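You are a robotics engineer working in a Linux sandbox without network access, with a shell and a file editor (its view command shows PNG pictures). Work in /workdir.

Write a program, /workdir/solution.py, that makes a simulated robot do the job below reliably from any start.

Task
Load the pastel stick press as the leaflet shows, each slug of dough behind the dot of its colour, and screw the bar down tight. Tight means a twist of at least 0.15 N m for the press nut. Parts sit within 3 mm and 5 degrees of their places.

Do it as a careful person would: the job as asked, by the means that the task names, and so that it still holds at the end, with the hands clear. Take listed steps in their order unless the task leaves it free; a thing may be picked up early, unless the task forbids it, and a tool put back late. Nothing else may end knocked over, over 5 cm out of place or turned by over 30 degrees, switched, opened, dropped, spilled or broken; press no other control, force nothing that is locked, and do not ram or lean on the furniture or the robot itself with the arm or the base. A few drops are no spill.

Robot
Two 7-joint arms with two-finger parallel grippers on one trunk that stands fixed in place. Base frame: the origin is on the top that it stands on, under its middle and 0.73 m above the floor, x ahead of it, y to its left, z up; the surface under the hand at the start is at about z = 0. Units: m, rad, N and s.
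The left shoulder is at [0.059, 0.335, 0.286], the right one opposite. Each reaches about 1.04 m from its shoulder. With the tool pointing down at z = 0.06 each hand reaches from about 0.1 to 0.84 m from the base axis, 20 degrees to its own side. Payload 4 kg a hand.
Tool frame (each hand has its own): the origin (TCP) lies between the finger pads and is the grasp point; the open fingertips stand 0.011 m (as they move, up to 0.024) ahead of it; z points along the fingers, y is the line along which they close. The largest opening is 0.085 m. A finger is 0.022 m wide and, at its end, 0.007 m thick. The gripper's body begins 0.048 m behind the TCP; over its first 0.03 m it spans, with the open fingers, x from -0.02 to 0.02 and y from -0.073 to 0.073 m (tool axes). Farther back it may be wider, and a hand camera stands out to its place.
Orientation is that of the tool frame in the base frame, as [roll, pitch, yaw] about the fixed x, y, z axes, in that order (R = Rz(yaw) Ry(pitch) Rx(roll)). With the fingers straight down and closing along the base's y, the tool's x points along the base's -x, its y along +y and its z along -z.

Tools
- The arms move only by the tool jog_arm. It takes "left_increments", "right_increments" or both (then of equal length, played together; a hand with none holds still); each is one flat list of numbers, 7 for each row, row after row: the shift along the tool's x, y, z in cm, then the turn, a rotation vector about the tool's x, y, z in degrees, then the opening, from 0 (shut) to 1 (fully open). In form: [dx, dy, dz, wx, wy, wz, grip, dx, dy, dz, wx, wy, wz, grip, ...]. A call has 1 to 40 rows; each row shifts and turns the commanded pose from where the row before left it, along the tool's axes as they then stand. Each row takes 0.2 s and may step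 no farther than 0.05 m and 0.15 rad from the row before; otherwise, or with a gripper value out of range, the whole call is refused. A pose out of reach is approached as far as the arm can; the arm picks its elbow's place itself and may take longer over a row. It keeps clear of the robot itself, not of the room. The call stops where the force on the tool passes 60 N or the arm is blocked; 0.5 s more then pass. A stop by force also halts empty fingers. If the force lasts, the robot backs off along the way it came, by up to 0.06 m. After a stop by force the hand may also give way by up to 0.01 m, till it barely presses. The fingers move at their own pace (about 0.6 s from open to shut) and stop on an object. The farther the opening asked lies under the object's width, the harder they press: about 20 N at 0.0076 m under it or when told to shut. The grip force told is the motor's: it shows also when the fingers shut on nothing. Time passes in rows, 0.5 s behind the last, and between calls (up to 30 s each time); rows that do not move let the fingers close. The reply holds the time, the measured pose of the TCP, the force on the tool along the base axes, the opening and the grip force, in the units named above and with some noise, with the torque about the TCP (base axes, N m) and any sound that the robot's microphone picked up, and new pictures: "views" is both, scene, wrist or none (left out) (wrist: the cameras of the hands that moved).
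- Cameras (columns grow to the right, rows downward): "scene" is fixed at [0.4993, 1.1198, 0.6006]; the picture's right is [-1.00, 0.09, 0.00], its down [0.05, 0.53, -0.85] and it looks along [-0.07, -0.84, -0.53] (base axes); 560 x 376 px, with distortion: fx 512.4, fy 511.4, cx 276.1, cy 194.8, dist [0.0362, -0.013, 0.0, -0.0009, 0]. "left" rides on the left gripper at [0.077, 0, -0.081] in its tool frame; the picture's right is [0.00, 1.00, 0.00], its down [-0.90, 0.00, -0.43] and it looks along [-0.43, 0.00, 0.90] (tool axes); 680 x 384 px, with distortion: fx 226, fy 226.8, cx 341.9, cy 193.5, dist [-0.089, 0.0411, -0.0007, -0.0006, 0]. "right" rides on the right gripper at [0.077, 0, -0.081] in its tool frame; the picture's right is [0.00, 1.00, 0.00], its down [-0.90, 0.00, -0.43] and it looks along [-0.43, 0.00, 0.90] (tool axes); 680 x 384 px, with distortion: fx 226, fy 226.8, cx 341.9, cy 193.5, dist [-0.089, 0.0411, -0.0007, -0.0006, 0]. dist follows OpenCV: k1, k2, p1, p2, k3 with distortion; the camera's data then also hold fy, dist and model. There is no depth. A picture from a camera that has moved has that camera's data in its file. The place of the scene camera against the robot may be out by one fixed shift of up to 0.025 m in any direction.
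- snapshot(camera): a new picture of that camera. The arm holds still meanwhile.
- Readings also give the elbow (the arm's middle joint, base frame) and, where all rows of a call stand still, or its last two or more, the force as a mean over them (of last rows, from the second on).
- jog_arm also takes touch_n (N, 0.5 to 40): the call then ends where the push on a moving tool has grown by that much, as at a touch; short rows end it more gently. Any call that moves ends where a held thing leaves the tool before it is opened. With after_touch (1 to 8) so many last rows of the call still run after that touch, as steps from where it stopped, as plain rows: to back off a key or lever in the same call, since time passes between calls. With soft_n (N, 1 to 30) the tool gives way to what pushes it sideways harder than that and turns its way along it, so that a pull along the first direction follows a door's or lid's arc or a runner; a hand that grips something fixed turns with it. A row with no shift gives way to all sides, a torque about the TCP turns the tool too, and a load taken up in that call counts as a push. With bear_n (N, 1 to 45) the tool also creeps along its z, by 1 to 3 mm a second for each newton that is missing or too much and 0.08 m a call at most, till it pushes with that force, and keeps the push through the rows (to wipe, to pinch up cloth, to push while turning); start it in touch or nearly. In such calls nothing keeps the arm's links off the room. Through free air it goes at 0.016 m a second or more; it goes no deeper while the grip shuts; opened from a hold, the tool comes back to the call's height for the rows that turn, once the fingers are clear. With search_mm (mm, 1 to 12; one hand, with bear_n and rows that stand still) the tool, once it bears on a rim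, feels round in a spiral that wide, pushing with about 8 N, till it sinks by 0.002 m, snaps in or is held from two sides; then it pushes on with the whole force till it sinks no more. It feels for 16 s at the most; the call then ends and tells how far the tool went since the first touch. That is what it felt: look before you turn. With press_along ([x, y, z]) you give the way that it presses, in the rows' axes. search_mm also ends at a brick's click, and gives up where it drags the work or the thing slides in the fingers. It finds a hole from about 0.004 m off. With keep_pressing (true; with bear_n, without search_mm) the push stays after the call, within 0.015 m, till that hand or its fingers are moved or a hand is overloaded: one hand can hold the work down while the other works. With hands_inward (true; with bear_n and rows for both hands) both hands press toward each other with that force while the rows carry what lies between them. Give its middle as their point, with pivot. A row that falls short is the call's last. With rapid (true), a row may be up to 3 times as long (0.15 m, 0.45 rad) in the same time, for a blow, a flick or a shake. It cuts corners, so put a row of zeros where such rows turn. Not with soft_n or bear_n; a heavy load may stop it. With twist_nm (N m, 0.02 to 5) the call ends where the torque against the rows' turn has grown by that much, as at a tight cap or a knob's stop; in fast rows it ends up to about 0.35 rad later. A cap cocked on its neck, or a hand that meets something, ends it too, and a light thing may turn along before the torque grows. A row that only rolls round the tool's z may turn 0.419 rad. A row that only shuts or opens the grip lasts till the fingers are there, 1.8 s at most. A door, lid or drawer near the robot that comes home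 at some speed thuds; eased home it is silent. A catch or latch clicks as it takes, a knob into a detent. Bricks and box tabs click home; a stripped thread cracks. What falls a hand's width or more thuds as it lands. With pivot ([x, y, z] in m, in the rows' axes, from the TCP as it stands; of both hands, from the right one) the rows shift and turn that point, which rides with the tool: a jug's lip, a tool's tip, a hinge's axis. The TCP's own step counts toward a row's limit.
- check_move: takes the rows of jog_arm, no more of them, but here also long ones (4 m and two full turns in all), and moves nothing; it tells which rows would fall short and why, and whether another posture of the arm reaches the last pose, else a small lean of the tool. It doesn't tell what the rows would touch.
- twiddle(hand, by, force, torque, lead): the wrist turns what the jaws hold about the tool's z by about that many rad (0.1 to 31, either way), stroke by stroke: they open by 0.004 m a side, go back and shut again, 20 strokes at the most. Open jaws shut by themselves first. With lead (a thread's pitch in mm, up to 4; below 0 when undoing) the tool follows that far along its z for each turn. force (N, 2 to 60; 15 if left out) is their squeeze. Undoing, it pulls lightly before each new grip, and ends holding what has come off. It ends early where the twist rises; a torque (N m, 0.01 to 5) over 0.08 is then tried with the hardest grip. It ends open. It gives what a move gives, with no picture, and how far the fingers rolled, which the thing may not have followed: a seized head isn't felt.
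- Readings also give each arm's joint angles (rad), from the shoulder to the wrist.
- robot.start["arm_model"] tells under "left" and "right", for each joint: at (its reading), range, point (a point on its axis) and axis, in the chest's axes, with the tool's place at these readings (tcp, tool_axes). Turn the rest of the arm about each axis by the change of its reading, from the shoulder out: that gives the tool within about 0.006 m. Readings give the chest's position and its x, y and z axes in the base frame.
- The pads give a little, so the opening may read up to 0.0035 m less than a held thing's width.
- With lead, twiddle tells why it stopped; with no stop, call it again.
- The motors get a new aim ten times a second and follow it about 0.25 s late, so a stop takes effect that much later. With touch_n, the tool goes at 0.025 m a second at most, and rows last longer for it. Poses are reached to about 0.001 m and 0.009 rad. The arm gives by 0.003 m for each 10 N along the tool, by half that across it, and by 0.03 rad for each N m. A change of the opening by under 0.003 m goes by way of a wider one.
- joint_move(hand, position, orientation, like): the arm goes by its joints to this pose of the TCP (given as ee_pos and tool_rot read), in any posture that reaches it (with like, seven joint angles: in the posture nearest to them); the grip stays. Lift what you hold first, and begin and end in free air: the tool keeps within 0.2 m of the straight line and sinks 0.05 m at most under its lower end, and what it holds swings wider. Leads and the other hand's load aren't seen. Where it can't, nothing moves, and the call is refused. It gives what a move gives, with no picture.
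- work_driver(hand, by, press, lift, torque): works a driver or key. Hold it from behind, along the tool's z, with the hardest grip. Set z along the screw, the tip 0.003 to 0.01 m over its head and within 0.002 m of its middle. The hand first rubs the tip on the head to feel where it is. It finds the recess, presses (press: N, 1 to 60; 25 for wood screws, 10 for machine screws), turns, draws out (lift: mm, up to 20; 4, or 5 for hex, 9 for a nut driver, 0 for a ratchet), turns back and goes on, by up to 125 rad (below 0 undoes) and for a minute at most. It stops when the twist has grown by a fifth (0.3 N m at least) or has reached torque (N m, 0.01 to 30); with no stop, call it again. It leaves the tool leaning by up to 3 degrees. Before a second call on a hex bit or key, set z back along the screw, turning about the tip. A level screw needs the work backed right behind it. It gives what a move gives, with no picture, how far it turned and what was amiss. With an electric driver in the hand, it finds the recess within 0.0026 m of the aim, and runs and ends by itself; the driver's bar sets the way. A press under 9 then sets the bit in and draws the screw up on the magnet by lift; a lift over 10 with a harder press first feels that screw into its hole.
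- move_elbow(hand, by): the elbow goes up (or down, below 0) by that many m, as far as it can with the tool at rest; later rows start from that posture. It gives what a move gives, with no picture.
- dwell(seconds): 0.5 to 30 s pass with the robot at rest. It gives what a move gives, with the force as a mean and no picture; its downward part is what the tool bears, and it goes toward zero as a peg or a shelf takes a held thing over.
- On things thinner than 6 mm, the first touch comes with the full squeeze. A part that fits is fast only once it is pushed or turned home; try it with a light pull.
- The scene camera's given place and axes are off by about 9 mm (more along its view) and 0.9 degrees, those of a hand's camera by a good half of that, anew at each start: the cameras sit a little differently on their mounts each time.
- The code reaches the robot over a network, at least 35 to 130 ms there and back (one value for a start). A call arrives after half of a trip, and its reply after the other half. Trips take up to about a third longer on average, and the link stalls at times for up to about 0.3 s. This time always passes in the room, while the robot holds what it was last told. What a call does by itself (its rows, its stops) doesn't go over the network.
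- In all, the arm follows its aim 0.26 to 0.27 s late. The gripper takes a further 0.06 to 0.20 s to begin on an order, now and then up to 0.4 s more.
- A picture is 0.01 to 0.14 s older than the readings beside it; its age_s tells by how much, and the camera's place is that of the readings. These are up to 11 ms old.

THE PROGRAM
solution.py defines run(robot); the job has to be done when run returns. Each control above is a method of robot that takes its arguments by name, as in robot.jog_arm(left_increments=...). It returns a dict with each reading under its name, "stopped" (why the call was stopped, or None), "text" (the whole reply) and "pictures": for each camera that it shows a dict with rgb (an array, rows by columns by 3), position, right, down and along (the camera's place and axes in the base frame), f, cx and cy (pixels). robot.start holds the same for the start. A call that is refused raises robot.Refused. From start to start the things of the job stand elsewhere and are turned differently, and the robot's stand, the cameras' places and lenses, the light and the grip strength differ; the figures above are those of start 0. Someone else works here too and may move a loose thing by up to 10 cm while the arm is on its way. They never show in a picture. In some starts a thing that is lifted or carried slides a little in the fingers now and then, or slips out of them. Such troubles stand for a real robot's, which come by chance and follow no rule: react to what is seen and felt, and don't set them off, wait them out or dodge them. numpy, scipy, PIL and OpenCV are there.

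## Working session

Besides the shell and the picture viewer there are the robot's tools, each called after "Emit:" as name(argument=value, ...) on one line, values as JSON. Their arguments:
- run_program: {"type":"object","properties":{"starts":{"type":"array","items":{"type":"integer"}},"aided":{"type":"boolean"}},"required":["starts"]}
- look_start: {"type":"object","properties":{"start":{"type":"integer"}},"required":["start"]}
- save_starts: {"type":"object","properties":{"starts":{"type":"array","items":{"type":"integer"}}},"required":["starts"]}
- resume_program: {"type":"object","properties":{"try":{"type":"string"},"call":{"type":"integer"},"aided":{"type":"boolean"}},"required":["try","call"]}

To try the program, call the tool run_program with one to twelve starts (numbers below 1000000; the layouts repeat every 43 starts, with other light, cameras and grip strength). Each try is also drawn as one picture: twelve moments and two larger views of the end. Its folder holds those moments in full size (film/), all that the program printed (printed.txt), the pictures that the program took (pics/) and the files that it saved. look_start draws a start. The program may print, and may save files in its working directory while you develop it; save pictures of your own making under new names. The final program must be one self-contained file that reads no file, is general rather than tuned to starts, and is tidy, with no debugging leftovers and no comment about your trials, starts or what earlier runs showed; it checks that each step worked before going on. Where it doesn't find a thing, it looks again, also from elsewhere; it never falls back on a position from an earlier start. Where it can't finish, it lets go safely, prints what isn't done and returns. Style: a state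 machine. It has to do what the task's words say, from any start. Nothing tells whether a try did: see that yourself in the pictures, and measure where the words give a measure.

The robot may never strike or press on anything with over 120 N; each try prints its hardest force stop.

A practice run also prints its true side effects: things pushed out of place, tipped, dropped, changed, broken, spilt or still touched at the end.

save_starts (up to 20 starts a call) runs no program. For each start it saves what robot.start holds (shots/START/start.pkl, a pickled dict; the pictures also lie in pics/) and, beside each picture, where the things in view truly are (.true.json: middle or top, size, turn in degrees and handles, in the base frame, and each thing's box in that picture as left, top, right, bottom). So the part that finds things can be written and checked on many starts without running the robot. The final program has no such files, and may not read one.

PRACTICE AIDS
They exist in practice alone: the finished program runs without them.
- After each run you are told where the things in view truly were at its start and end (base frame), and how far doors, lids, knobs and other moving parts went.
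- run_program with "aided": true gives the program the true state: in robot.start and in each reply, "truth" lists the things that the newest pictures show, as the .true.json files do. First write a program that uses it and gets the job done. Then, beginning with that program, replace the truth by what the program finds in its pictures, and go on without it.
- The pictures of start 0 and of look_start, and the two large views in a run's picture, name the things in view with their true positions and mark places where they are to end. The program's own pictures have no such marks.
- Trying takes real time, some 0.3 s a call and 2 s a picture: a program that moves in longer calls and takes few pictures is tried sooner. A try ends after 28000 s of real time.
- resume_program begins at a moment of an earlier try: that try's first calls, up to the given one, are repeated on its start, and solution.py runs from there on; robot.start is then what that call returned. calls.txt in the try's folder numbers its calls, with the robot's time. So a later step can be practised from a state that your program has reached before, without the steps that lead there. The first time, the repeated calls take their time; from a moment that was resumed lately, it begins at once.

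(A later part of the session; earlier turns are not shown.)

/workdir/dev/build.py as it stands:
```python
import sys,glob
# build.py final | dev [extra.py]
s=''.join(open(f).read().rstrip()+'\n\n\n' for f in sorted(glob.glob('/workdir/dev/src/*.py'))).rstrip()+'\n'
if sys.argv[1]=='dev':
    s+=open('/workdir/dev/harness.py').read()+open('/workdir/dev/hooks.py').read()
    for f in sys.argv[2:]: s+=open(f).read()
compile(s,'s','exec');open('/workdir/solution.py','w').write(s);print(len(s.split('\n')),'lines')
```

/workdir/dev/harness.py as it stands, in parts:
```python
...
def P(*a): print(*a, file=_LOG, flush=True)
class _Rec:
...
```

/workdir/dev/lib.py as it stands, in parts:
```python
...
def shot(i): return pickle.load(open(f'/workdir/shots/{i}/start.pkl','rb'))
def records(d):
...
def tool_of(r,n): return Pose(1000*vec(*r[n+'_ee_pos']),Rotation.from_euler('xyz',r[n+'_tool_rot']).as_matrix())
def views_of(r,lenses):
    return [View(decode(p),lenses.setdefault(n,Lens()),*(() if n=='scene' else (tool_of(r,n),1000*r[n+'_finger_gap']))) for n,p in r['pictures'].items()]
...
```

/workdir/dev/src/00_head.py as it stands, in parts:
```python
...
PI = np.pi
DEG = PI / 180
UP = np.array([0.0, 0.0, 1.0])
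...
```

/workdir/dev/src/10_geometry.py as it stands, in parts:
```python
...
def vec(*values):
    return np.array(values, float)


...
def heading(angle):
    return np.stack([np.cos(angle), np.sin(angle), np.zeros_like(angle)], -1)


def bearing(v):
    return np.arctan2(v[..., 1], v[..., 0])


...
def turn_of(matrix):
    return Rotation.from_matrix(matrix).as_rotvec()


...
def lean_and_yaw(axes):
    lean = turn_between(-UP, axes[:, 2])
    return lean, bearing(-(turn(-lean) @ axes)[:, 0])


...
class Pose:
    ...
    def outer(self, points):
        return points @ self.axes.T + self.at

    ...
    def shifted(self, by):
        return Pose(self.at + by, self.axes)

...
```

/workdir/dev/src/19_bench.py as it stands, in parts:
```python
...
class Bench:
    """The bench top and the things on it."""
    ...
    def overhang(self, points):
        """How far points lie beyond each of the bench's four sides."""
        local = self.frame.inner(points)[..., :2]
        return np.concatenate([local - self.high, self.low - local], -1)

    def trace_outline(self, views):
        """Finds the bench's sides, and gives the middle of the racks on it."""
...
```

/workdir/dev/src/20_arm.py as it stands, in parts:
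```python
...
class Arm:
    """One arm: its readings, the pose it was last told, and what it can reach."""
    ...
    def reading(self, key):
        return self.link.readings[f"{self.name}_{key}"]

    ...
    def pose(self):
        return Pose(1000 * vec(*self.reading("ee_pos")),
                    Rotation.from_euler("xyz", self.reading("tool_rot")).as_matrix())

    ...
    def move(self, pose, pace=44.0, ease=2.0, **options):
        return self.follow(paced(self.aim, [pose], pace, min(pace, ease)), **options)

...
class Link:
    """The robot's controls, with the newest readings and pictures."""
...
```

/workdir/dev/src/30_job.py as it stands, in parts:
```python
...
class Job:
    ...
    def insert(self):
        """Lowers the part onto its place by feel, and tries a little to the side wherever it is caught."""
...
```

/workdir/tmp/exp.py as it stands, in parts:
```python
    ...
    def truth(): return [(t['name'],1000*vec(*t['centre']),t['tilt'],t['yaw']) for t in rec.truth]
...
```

```bash
cd /workdir; cut -c1-170 runs/018_start3/log.txt | awk 'NR<125' | grep -v -E 'CHOOSE|LOCATE|VERIFY|PICK'; cat runs/018_start0/log.txt | cut -c1-200
```

```text
[0 0s r0] PREPARE 
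[3 8s r3] SURVEY 
     press base [ 564.5 -451.9   67. ] 0.39  err[ 0.5  0.1 -0. ]
     leaflet [ 278.9 -637.6  137.5] 0.46 [0.6 0.7 0.4] 
     guide plate [ 496.7 -519.2    5. ] 0.65  
     bar [ 432.6 -568.5    7. ] 0.69  
     rack [ 325.3 -359.8   10. ] 0.66  
     rack [ 636.9 -700.3    6. ] 0.63  
     rack [ 715.9 -630.7    6. ] 0.45  
     red slug [ 720.9 -664.8   24. ] 0.59  err[-0.1  0.2 -0. ]
     yellow slug [ 691.1 -579.8   24. ] 0.65  err[ 0.1 -0.8 -0. ]
     green slug [ 730.8 -613.2   24. ] 0.57  err[-0.2 -0.2 -0. ]
     blue slug [ 770.3 -647.    24. ] 0.62  err[ 0.3  0.  -0. ]
     purple slug [ 681.2 -631.3   24. ] 0.61  err[ 0.2 -0.3 -0. ]
     nut [ 245.5 -242.     6. ] 0.68  
     nut [ 434.9 -290.9    6. ] 0.66  
     rammer [ 161.9 -385.2   22. ] 0.68  err[-1.1  0.8 -0. ]
     rammer [ 549.7 -302.4   22. ] 0.66  err[-0.3  0.6 -0. ]
     rammer [ 673.1 -239.3   22. ] 0.63  err[ 1.1  0.7 -0. ]
     rammer [ 317.9 -187.8   22. ] 0.63  err[-0.1  0.2 -0. ]
     rammer [ 663.1 -335.7   22. ] 0.6  err[ 1.1  0.3 -0. ]
     tube [ 768.4 -391.3   30. ] 0.75  err[ 0.4 -0.3 -0. ]
     tube [ 835.9 -455.4   30. ] 0.75  err[ 0.9 -0.4 -0. ]
     tube [ 753.6 -445.9   30. ] 0.71  err[ 0.6  0.1 -0. ]
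     tube [ 501.  -847.1   30. ] 0.67  err[-1.  -0.1 -0. ]
     tube [ 576.1 -733.    30. ] 0.52  err[ 0.1 -0.  -0. ]
    lens [ 5.1 -1.8 -8.   0.3  1.5  5.7  0.5 -1.2  0.2] [-295.1 -453.2] [1054.3  370. ]
   refind tube True [ 577.  -732.4   30. ] 0.43 err[ 1.   0.6 -0. ]
   refind rack True [ 637.8 -699.2    6. ] 0.8 
   plan right [ 577.  -732.4   60.2] pitch 0 open 46.6 cost 6 
   touch False [-0.3  0.1 -0.9] foot None F [1.1, 0.0, 0.1]
   held gap 22.3 [-0.2 -0.  59.4] err[0.2 0.9 0.4]
[25 98s r85] INSERT tube 1
   refind press base True [ 564.9 -453.    67. ] 0.73 err[ 0.9 -1.  -0. ]
   aligned 32 [ 0.7 -0.9 -0.3] aim [-1.6  1.   0.3] err[ 0.9 -0.5 -0.3]
   touch True [ 0.5 -0.   2. ] foot 16.0 F [0.4, 0.4, 0.4]
   refind press base True [ 564.7 -453.    67. ] 0.73 err[ 0.7 -1.  -0. ]
   refind tube True [ 502.1 -847.6   30. ] 0.66 err[ 0.1 -0.6 -0. ]
   plan right [ 502.1 -847.6   60.2] pitch 0 open 46.6 cost 6 
   touch False [-0.5  1.3 -2.1] foot None F [-0.4, 1.2, -0.4]
   held gap 22.2 [ 1.5  0.  58.1] err[ 1.  -0.9 -0.2]
[47 149s r114] INSERT tube 2
   refind press base True [ 564.9 -453.    67. ] 0.71 err[ 0.9 -1.  -0. ]
   aligned 52 [ 0.4 -0.1 -1. ] aim [0.1 0.4 1. ] err[ 1.  -0.8  0. ]
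   touch False [-0.2  0.3  2. ] foot 16.0 F [-0.1, 0.0, 3.0]
   refind press base True [ 564.9 -453.3   67. ] 0.74 err[ 0.9 -1.3 -0. ]
   refind tube True [ 768.2 -392.3   30. ] 0.63 err[ 0.2 -1.3 -0. ]
   refind tube True [ 753.1 -447.1   30. ] 0.67 err[ 0.1 -1.1 -0. ]
   plan right [ 765.8 -390.    59.8] pitch 12 open 46.6 cost 9 
   touch False [-0.6 -0.9 -2. ] foot None F [0.4, -0.5, -0.4]
   held gap 21.1 [-8.6 -0.  57.1] err[ 1.  -1.3 -0. ]
[65 190s r140] INSERT tube 3
   refind press base True [ 565.1 -453.1   67. ] 0.74 err[ 1.1 -1.1 -0. ]
   aligned 69 [ 0.4 -0.2 -0.6] aim [-0.5  0.3  0.6] err[ 0.6 -0.3  0.4]
   touch True [ 0.2 -0.9  2.2] foot 16.2 F [0.9, 0.1, 0.8]
   refind press base True [ 564.9 -453.1   67. ] 0.74 err[ 0.9 -1.1 -0. ]
   refind tube True [ 753.8 -447.1   30. ] 0.7 err[ 0.8 -1.1 -0. ]
   refind tube True [ 836.2 -456.4   30. ] 0.36 err[ 1.2 -1.4 -0. ]
   plan right [ 750.5 -446.3   59.8] pitch 12 open 46.6 cost 9 
   touch False [1.5 0.4 0.3] foot None F [-1.1, 0.7, 0.2]
   held gap 21.8 [-10.3   0.   59.1] err[ 0.4 -0.4 -0.4]
[83 233s r167] INSERT tube 4
   refind press base True [ 565.6 -452.6   67. ] 0.72 err[ 1.6 -0.6 -0. ]
   aligned 90 [-0.6 -0.  -0.2] aim [-0.8  1.3  0.2] err[ 1.2 -0.  -0.2]
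   touch True [ 0.7 -1.4  2.1] foot 16.1 F [1.1, 0.3, 0.9]
   refind press base True [ 565.6 -452.7   67. ] 0.71 err[ 1.6 -0.7 -0. ]
   refind tube True [ 834.8 -454.5   30. ] 0.63 err[-0.2  0.5 -0. ]
   plan right [ 830.2 -449.7   58.8] pitch -24 open 46.6 cost 12 
   touch False [ 1.  -0.1 -0.2] foot None F [-0.2, 0.4, -0.2]
   held gap 21.5 [18.1 -0.  55.9] err[-0.1  0.2  0.1] tilt1
[104 282s r195] INSERT tube 5
   refind press base True [ 565.3 -453.6   67. ] 0.66 err[ 1.3 -1.6 -0. ]
   aligned 111 [ 0.3 -0.4 -0.3] aim [-1.1  1.9  0.4] err[ 1.3 -1.5 -0.3]
   touch True [ 1.2 -1.2  1.9] foot 16.0 F [0.1, -0.2, 1.0]
   refind press base True [ 564.8 -454.    67. ] 0.64 err[ 0.8 -2.  -0. ]
   refind guide plate True [ 496.9 -520.1    5. ] 0.81 
   refind bar True [ 432.9 -569.5    7. ] 0.8 
   plan right [ 496.9 -520.1   25. ] pitch 0 open 50.0 cost 7 
   touch False [ 2.6 -1.3 -0.9] foot None F [-0.3, 0.0, 0.2]
   held gap 35.9 [-2.8  0.  24.2] 
[124 329s r225] INSERT guide plate
   refind press base True [ 565.3 -453.    67. ] 0.7 err[ 1.3 -1.  -0. ]
   aligned 131 [-0.2 -0.9 -0.1] aim [-1.2  1.2  0.1] 
   touch True [ 1.4 -0.  78.3] foot 122.3 F [-1.0, 0.7, -1.7]
   aligned 137 [0.4 0.3 0.4] aim [-0.8  0.7 -0.4] 
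   touch True [-0.2  0.6 83.1] foot 127.1 F [-0.4, -0.2, -1.2]
   aligned 143 [ 0.1  0.5 -0.7] aim [-1.5  0.4  0.7] 
   touch True [ 1.8 -0.  38.5] foot 82.5 F [-0.7, -0.7, -2.4]
   aligned 149 [-0.2  0.6  0.6] aim [ 0.4 -1.8 -0.6] 
   touch True [ 0.1  2.4 82.8] foot 126.8 F [-1.9, 1.2, -0.8]
   aligned 155 [-0.3  0.2 -0.4] aim [ 1.5 -2.3  0.4] 
   touch True [-1.4  2.4 95.2] foot 139.2 F [-0.1, -0.1, -1.1]
   aligned 161 [-0.2  0.4  0.7] aim [ 1.  -2.7 -0.7] 
   touch True [-1.2  2.4 95.7] foot 139.7 F [-0.7, 0.5, -1.9]
   aligned 167 [ 0.4 -0.3 -1.3] aim [ 1.5 -1.7  1.3] 
   touch True [-0.1  2.1 56.7] foot 100.7 F [-0.7, -0.5, -1.4]
   aligned 173 [-0.9 -0.1  1. ] aim [ 0.4 -1.6 -1. ] 
   touch True [ 0.1  1.6 95.8] foot 139.8 F [-0.4, 0.2, -1.7]
   aligned 179 [-0.7 -0.  -1.1] aim [ 1.7 -1.7  1.1] 
   touch True [-1.   1.9 92.2] foot 136.2 F [-3.0, -1.1, -1.1]
   aligned 185 [-0.3  0.9  0. ] aim [-0.4 -4.5  0. ] 
[0 0s r0] PREPARE 
  [2 jog_arm] ['stops so far: 1', 'stopped in row 22 (right hand): the arm was blocked; the commanded pose is now the measured one']
!!! [2] prepare None: the right arm stopped: stopped in row 22 (right hand): the arm was blocked; the commanded pose is now the measured one
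[2 6s r3] RECOVER 
[2 6s r3] PREPARE 
  [3 jog_arm] ['stops so far: 2', 'stopped in row 6 (right hand): the arm was blocked (hand on something outside); the commanded pose is now the measured one']
!!! [3] prepare None: the right arm stopped: stopped in row 6 (right hand): the arm was blocked (hand on something outside); the commanded pose is now the measured one
[3 8s r4] RECOVER 
[3 8s r4] PREPARE 
  [4 jog_arm] ['stops so far: 3, the hardest at 60 N', 'stopped in row 5 (right hand): the force on the tool passed its limit at 60 N (the readings are from after the stop); the commanded pose is now 
!!! [4] prepare None: the right arm stopped: stopped in row 5 (right hand): the force on the tool passed its limit at 60 N (the readings are from after the stop); the commanded pose is now the measure
[4 10s r5] RETIRE 
END 4 10.2 5
```

View /workdir/runs/018_start0/film.png

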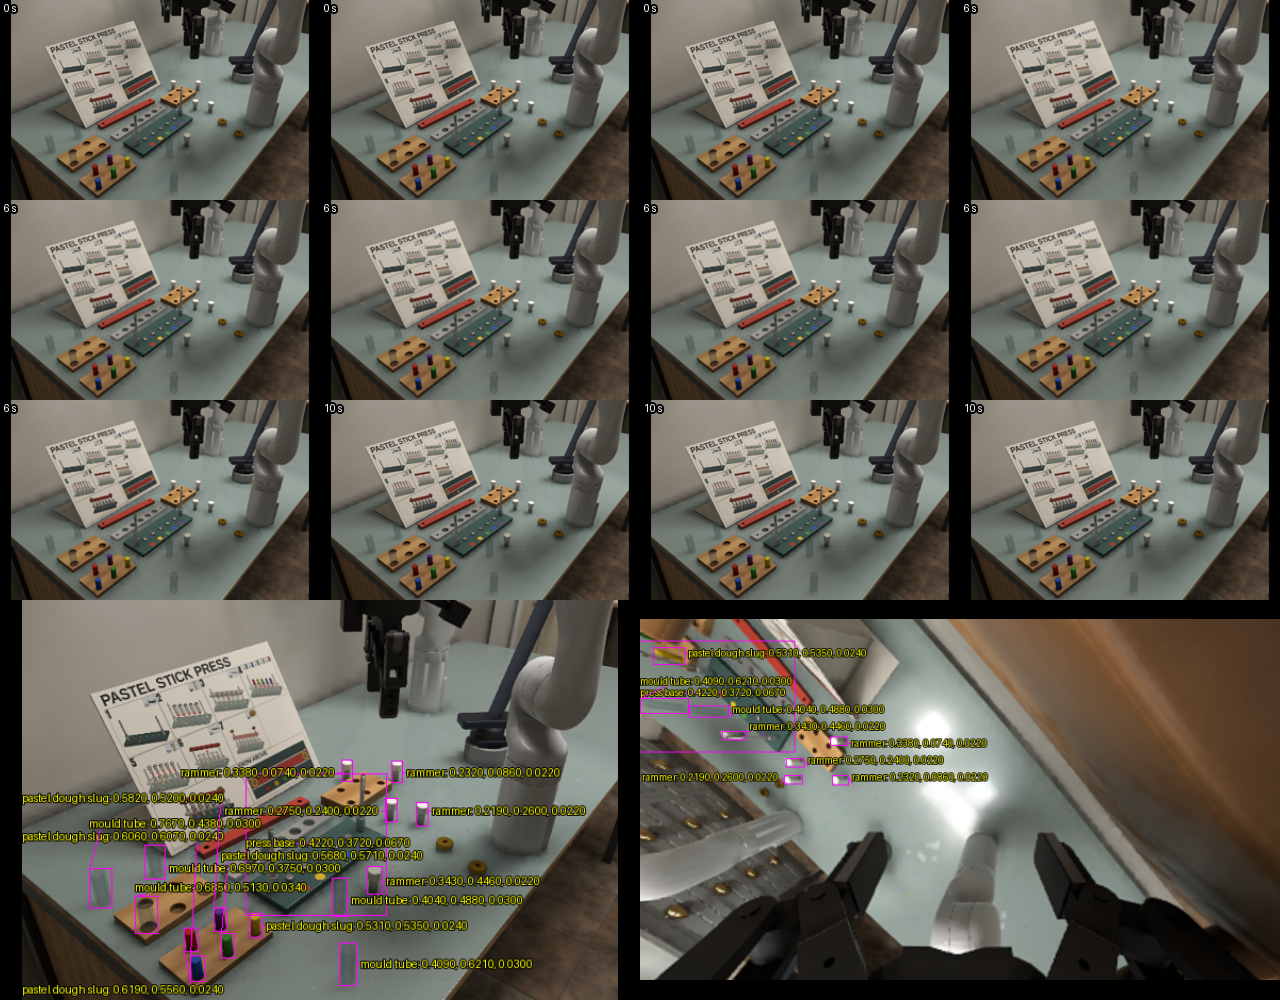

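View /workdir/runs/018_start3/film.png

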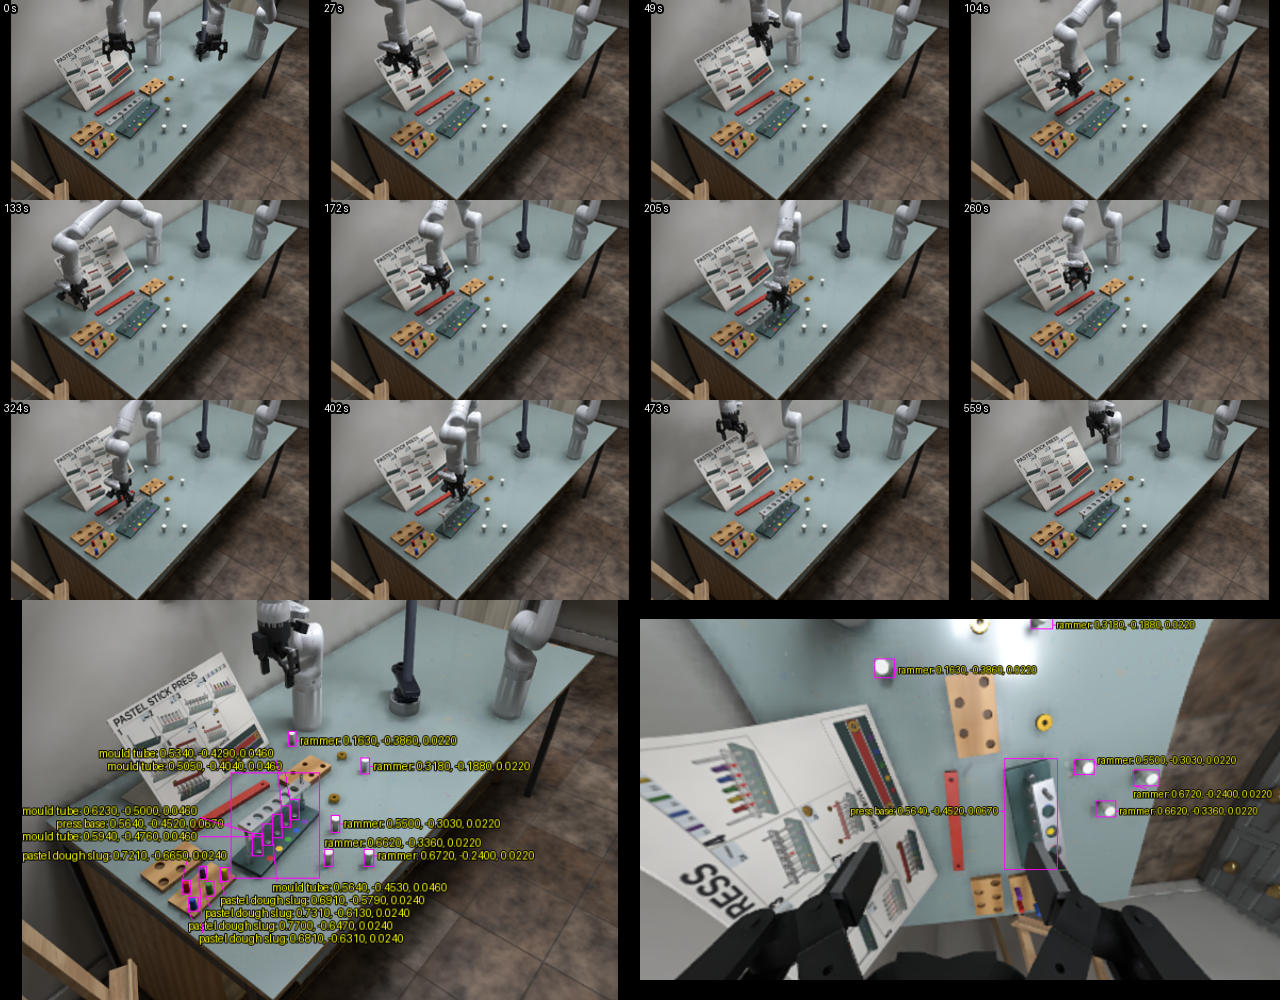

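```bash
cd /workdir
cat > tmp/e.py <<'E'
def run(robot):
    R=_Rec(robot);L=Link(R);L.pictures={'right':R.snapshot(camera='right')['pictures']['right']}
    if 'arm_model' not in R.start: R.start['arm_model']={'right':{'point':[[.06,-.33,0],[0,0,0]],'axis':[[0,0,1]]}}
    a=Arm(L,'right');a.opening=27;p0=a.pose;z0=p0.at[2]-139
    def go(dz,pace,**k):
        a.aim=a.pose;c=R.clock
        try: r=a.move(a.aim.shifted(UP*dz),pace=pace,**k)
        except (Trouble,R.Refused) as e: r=str(e)
        P(k,r,(a.pose.at-p0.at)[:2],round(a.pose.at[2]-z0,1),turn_of(a.pose.axes@p0.axes.T)*1000,a.reading('force'),a.reading('ft_torque'),round(R.clock-c,1))
    go(-14,2,touch_n=4);P(L.readings['text'][-330:])
    go(-20,3,touch_n=8,soft_n=1.5)
    go(-20,3,soft_n=1.5)
    for i in range(5):
        go(44-(a.pose.at[2]-z0),3,touch_n=6,soft_n=1.5)
E
python3 dev/build.py dev tmp/e.py
cat > tmp/q.py <<'E'
import sys;sys.path.insert(0,'dev')
from data import *
for n,k,r in records('018_start0'): p=tool_of(r,'right');print(n,p.at,round(lean_and_yaw(p.axes)[1]/DEG),r['right_force'],r['right_elbow'],r['right_joint angles'],p.at@heading(-PI/4),p.outer(vec(100,0,-100))@heading(-PI/4))
s=shot(0);b=Bench();b.trace_outline(views_of(s,{}));print(bearing(b.frame.axes[:,0])/DEG,b.low,b.high)
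for i in range(43):
    b.trace_outline(views_of(shot(i),{}));sg=1 if truth(i)[0]['centre'][1]>0 else -1;w=heading(sg*PI/4-PI/2);S=heading(bearing(b.frame.axes[:,0])+np.arange(4)*PI/2);k=np.argmax(S@w)
    print(i,round(np.arcsin(np.cross(w,S[k])[2])/DEG),np.roll(-b.overhang(vec(0,0,0)),-k)[[0,2]].round(),end='; ')
E
python3 tmp/q.py
```

```text
1715 lines
start [373.7  45.1 311.1] 0 [0.6, 0.1, -0.1] [0.1764, -0.1954, 0.6682] [0.894, 0.435, 0.035, 1.285, -0.014, 1.421, 2.281] 232.35528829789953 161.70223525670167
jog_arm [373.2  44.8 329.6] 0 [-0.2, -0.2, 0.3] [0.1743, -0.1964, 0.6699] [0.892, 0.428, 0.031, 1.237, -0.012, 1.475, 2.279] 232.21386694166222 161.50343976260163
jog_arm [ 303.3 -342.3  426.3] -148 [-7.4, 4.4, 3.9] [-0.0268, -0.3708, 0.6955] [0.389, -0.234, 0.408, 1.665, -0.003, 1.637, 0.564] 456.50813793403506 482.7756194813801
jog_arm [ 302.6 -352.7  439. ] -170 [-1.9, 4.1, 2.1] [-0.0341, -0.3643, 0.6934] [0.276, -0.248, 0.408, 1.642, -0.065, 1.649, 0.293] 463.36707371154455 524.8162008854692
jog_arm [ 308.6 -347.   447.6] -179 [0.9, 0.8, 0.6] [-0.0395, -0.3602, 0.6976] [0.227, -0.25, 0.391, 1.627, -0.11, 1.644, 0.164] 463.57920574590054 537.1612233237142
-38.75470519494421 [-270.08 -960.6 ] [635.14 917.26]
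0 6 [635. 270.]; 1 5 [606. 318.]; 2 6 [516. 389.]; 3 4 [474. 369.]; 4 2 [446. 404.]; 5 8 [512. 433.]; 6 4 [500. 414.]; 7 3 [522. 348.]; 8 6 [558. 315.]; 9 4 [608. 320.]; 10 6 [458. 371.]; 11 6 [611. 356.]; 12 3 [591. 277.]; 13 2 [561. 260.]; 14 5 [540. 294.]; 15 3 [482. 366.]; 16 5 [472. 438.]; 17 0 [437. 362.]; 18 3 [510. 309.]; 19 4 [536. 332.]; 20 1 [490. 327.]; 21 2 [512. 314.]; 22 0 [814. 275.]; 23 6 [519. 370.]; 24 5 [570. 278.]; 25 3 [595. 326.]; 26 7 [547. 420.]; 27 5 [629. 316.]; 28 1 [473. 384.]; 29 4 [561. 334.]; 30 6 [493. 462.]; 31 3 [515. 369.]; 32 3 [550. 304.]; 33 5 [522. 389.]; 34 3 [586. 289.]; 35 4 [567. 279.]; 36 4 [449. 389.]; 37 5 [606. 295.]; 38 10 [607. 361.]; 39 6 [531. 448.]; 40 3 [587. 281.]; 41 2 [553. 261.]; 42 4 [505. 399.]; 
```

Emit:
resume_program(try="018_start3", call=131, aided=true)

```text
start 3: the program ran to its end; ended at 357 s after 9 calls; force stops 0; side effects: sp yoke is still touched; picture: runs/019_start3/film.png
truly, at the start (base frame, m): press base middle [0.564, -0.452, 0.067], turned 141.0 degrees; mould tube middle [0.835, -0.455, 0.03], turned -15.0 degrees; pastel dough slug middle [0.721, -0.665, 0.024], turned 140.0 degrees; rammer middle [0.662, -0.336, 0.022], turned 154.0 degrees; mould tube middle [0.768, -0.391, 0.03], turned 72.0 degrees; pastel dough slug middle [0.691, -0.579, 0.024], turned 140.0 degrees; rammer middle [0.55, -0.303, 0.022], turned -17.0 degrees; mould tube middle [0.753, -0.446, 0.03], turned 88.0 degrees; pastel dough slug middle [0.731, -0.613, 0.024], turned 140.0 degrees; rammer middle [0.318, -0.188, 0.022], turned -20.0 degrees; mould tube middle [0.502, -0.847, 0.03], turned 60.0 degrees; pastel dough slug middle [0.77, -0.647, 0.024], turned 140.0 degrees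; rammer middle [0.672, -0.24, 0.022], turned -51.0 degrees; mould tube middle [0.576, -0.733, 0.03], turned 174.0 degrees; pastel dough slug middle [0.681, -0.631, 0.024], turned 140.0 degrees; rammer middle [0.163, -0.386, 0.022], turned -133.0 degrees
truly, at the end (base frame, m): press base middle [0.564, -0.452, 0.067], turned 141.0 degrees; mould tube middle [0.505, -0.404, 0.046], turned 162.0 degrees; pastel dough slug middle [0.721, -0.665, 0.024], turned 140.0 degrees; rammer middle [0.662, -0.336, 0.022], turned 154.0 degrees; mould tube middle [0.564, -0.453, 0.046], turned 75.0 degrees; pastel dough slug middle [0.691, -0.579, 0.024], turned 140.0 degrees; rammer middle [0.55, -0.303, 0.022], turned -17.0 degrees; mould tube middle [0.535, -0.429, 0.046], turned 92.0 degrees; pastel dough slug middle [0.731, -0.613, 0.024], turned 140.0 degrees; rammer middle [0.318, -0.188, 0.022], turned -20.0 degrees; mould tube middle [0.594, -0.476, 0.046], turned 65.0 degrees; pastel dough slug middle [0.77, -0.647, 0.024], turned 140.0 degrees; rammer middle [0.672, -0.24, 0.022], turned -51.0 degrees; mould tube middle [0.624, -0.5, 0.046], turned 45.0 degrees; pastel dough slug middle [0.681, -0.631, 0.024], turned 140.0 degrees; rammer middle [0.163, -0.386, 0.022], turned -133.0 degrees
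```

```bash
cd /workdir && cat runs/019*/log.txt | cut -c1-400; sed -n '128,134p' runs/018_start3/calls.txt
```

```text
   touch False [ 0.4  0.8 -0.3] foot None F [-2.4, 2.7, -1.7]
{'touch_n': 4} False [0.4 0.8] 124.7 [-0.9  2.   2. ] [-2.4, 2.7, -1.7] [-0.02, 0.0, 0.0] 345.0
right_finger_gap: 0.036
right_finger_force: 21.2
right_joint angles: [-0.148, 0.649, 0.164, 1.47, -0.122, 1.035, -0.328]
right_elbow: [0.3094, -0.3744, 0.6188]
right joints allow a turn about the tool's z of: [3.316, -4.189]
chest position: [-0.0001, 0.0001, 0.2858]
chest axes: [[1.0, 0.0, 0.0], [0.0, 1.0, 0.0], [0.0, 0.0, 1.0]]
   touch False [-0.2  0.  -1. ] foot None F [-1.8, 1.9, -2.3]
{'touch_n': 8, 'soft_n': 1.5} False [0.2 0.8] 103.7 [-0.9  2.   0. ] [-1.8, 1.9, -2.3] [0.02, 0.0, -0.04] 2.1
{'soft_n': 1.5} False [0.7 1.5] 85.2 [0.6 0.8 2. ] [-0.9, 2.4, -2.6] [0.06, 0.01, -0.01] 2.2
   touch True [-0.3 -0.6  2.3] foot None F [-1.8, 0.5, -2.2]
{'touch_n': 6, 'soft_n': 1.5} True [0.4 0.9] 46.3 [1.5 5.2 2. ] [-1.8, 0.5, -2.2] [-0.02, 0.03, 0.0] 3.7
   touch False [0.1 0.1 2.1] foot None F [-2.0, 1.5, 2.7]
{'touch_n': 6, 'soft_n': 1.5} False [0.5 1. ] 46.1 [1.5 5.2 2. ] [-2.0, 1.5, 2.7] [-0.02, 0.08, -0.02] 0.9
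   touch False [0.  0.  2.1] foot None F [-3.7, 0.5, 7.9]
{'touch_n': 6, 'soft_n': 1.5} False [0.5 1. ] 46.1 [-0.   6.4  2. ] [-3.7, 0.5, 7.9] [-0.01, 0.13, -0.04] 1.0
   touch False [0.  0.  2.1] foot None F [-4.5, 1.2, 10.8]
{'touch_n': 6, 'soft_n': 1.5} False [0.5 1. ] 46.1 [-0.   6.4  2. ] [-4.5, 1.2, 10.8] [0.01, 0.14, -0.01] 1.0
   touch False [0.  0.1 2. ] foot None F [-6.1, 1.8, 13.9]
{'touch_n': 6, 'soft_n': 1.5} False [0.5 1.1] 46.0 [-1.3  4.8  2. ] [-6.1, 1.8, 13.9] [-0.03, 0.21, -0.05] 1.0
128 340.4 s jog_arm
129 341.1 s jog_arm
130 341.9 s jog_arm
131 342.7 s jog_arm
132 344.7 s jog_arm
133 346.1 s jog_arm
134 347.2 s jog_arm
```

```bash
cd /workdir && ls dev dev/src tmp && wc -l dev/src/*
```

```text
dev:
build.py
data.py
harness.py
hooks.py
lib.py
measure.py
mini.py
mont.py
par.sh
src
truth.py

dev/src:
00_head.py
10_geometry.py
12_shapes.py
15_camera.py
16_fit.py
17_chart.py
18_find.py
19_bench.py
20_arm.py
25_plan.py
30_job.py

tmp:
a.png
b.png
ba.py
c.png
c.py
cal.pkl
e.py
exp.py
exp_carry.py
f.py
flat0.pkl
g.py
geo.py
hand.py
integ.py
l.py
m2.py
o.py
p.py
p2.py
q.pkl
q.py
r.py
r2.py
s2.py
s3.py
short.py
stats.py
t.py
t2.py
t3.py
v.py
w.py
w_013_start11.pkl
w_013_start13.pkl
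w_013_start16.pkl
w_013_start2.pkl
w_013_start3.pkl
w_013_start36.pkl
w_017_start24.pkl
w_017_start25.pkl
w_017_start43.pkl
w_017_start44.pkl
w_017_start48.pkl
w_017_start50.pkl
w_017_start58.pkl
w_017_start61.pkl
w_017_start63.pkl
w_017_start75.pkl
w_017_start78.pkl
w_017_start82.pkl
x.npy
   24 dev/src/00_head.py
  113 dev/src/10_geometry.py
  154 dev/src/12_shapes.py
  124 dev/src/15_camera.py
   86 dev/src/16_fit.py
   41 dev/src/17_chart.py
  131 dev/src/18_find.py
  184 dev/src/19_bench.py
  186 dev/src/20_arm.py
  245 dev/src/25_plan.py
  347 dev/src/30_job.py
 1635 total
```

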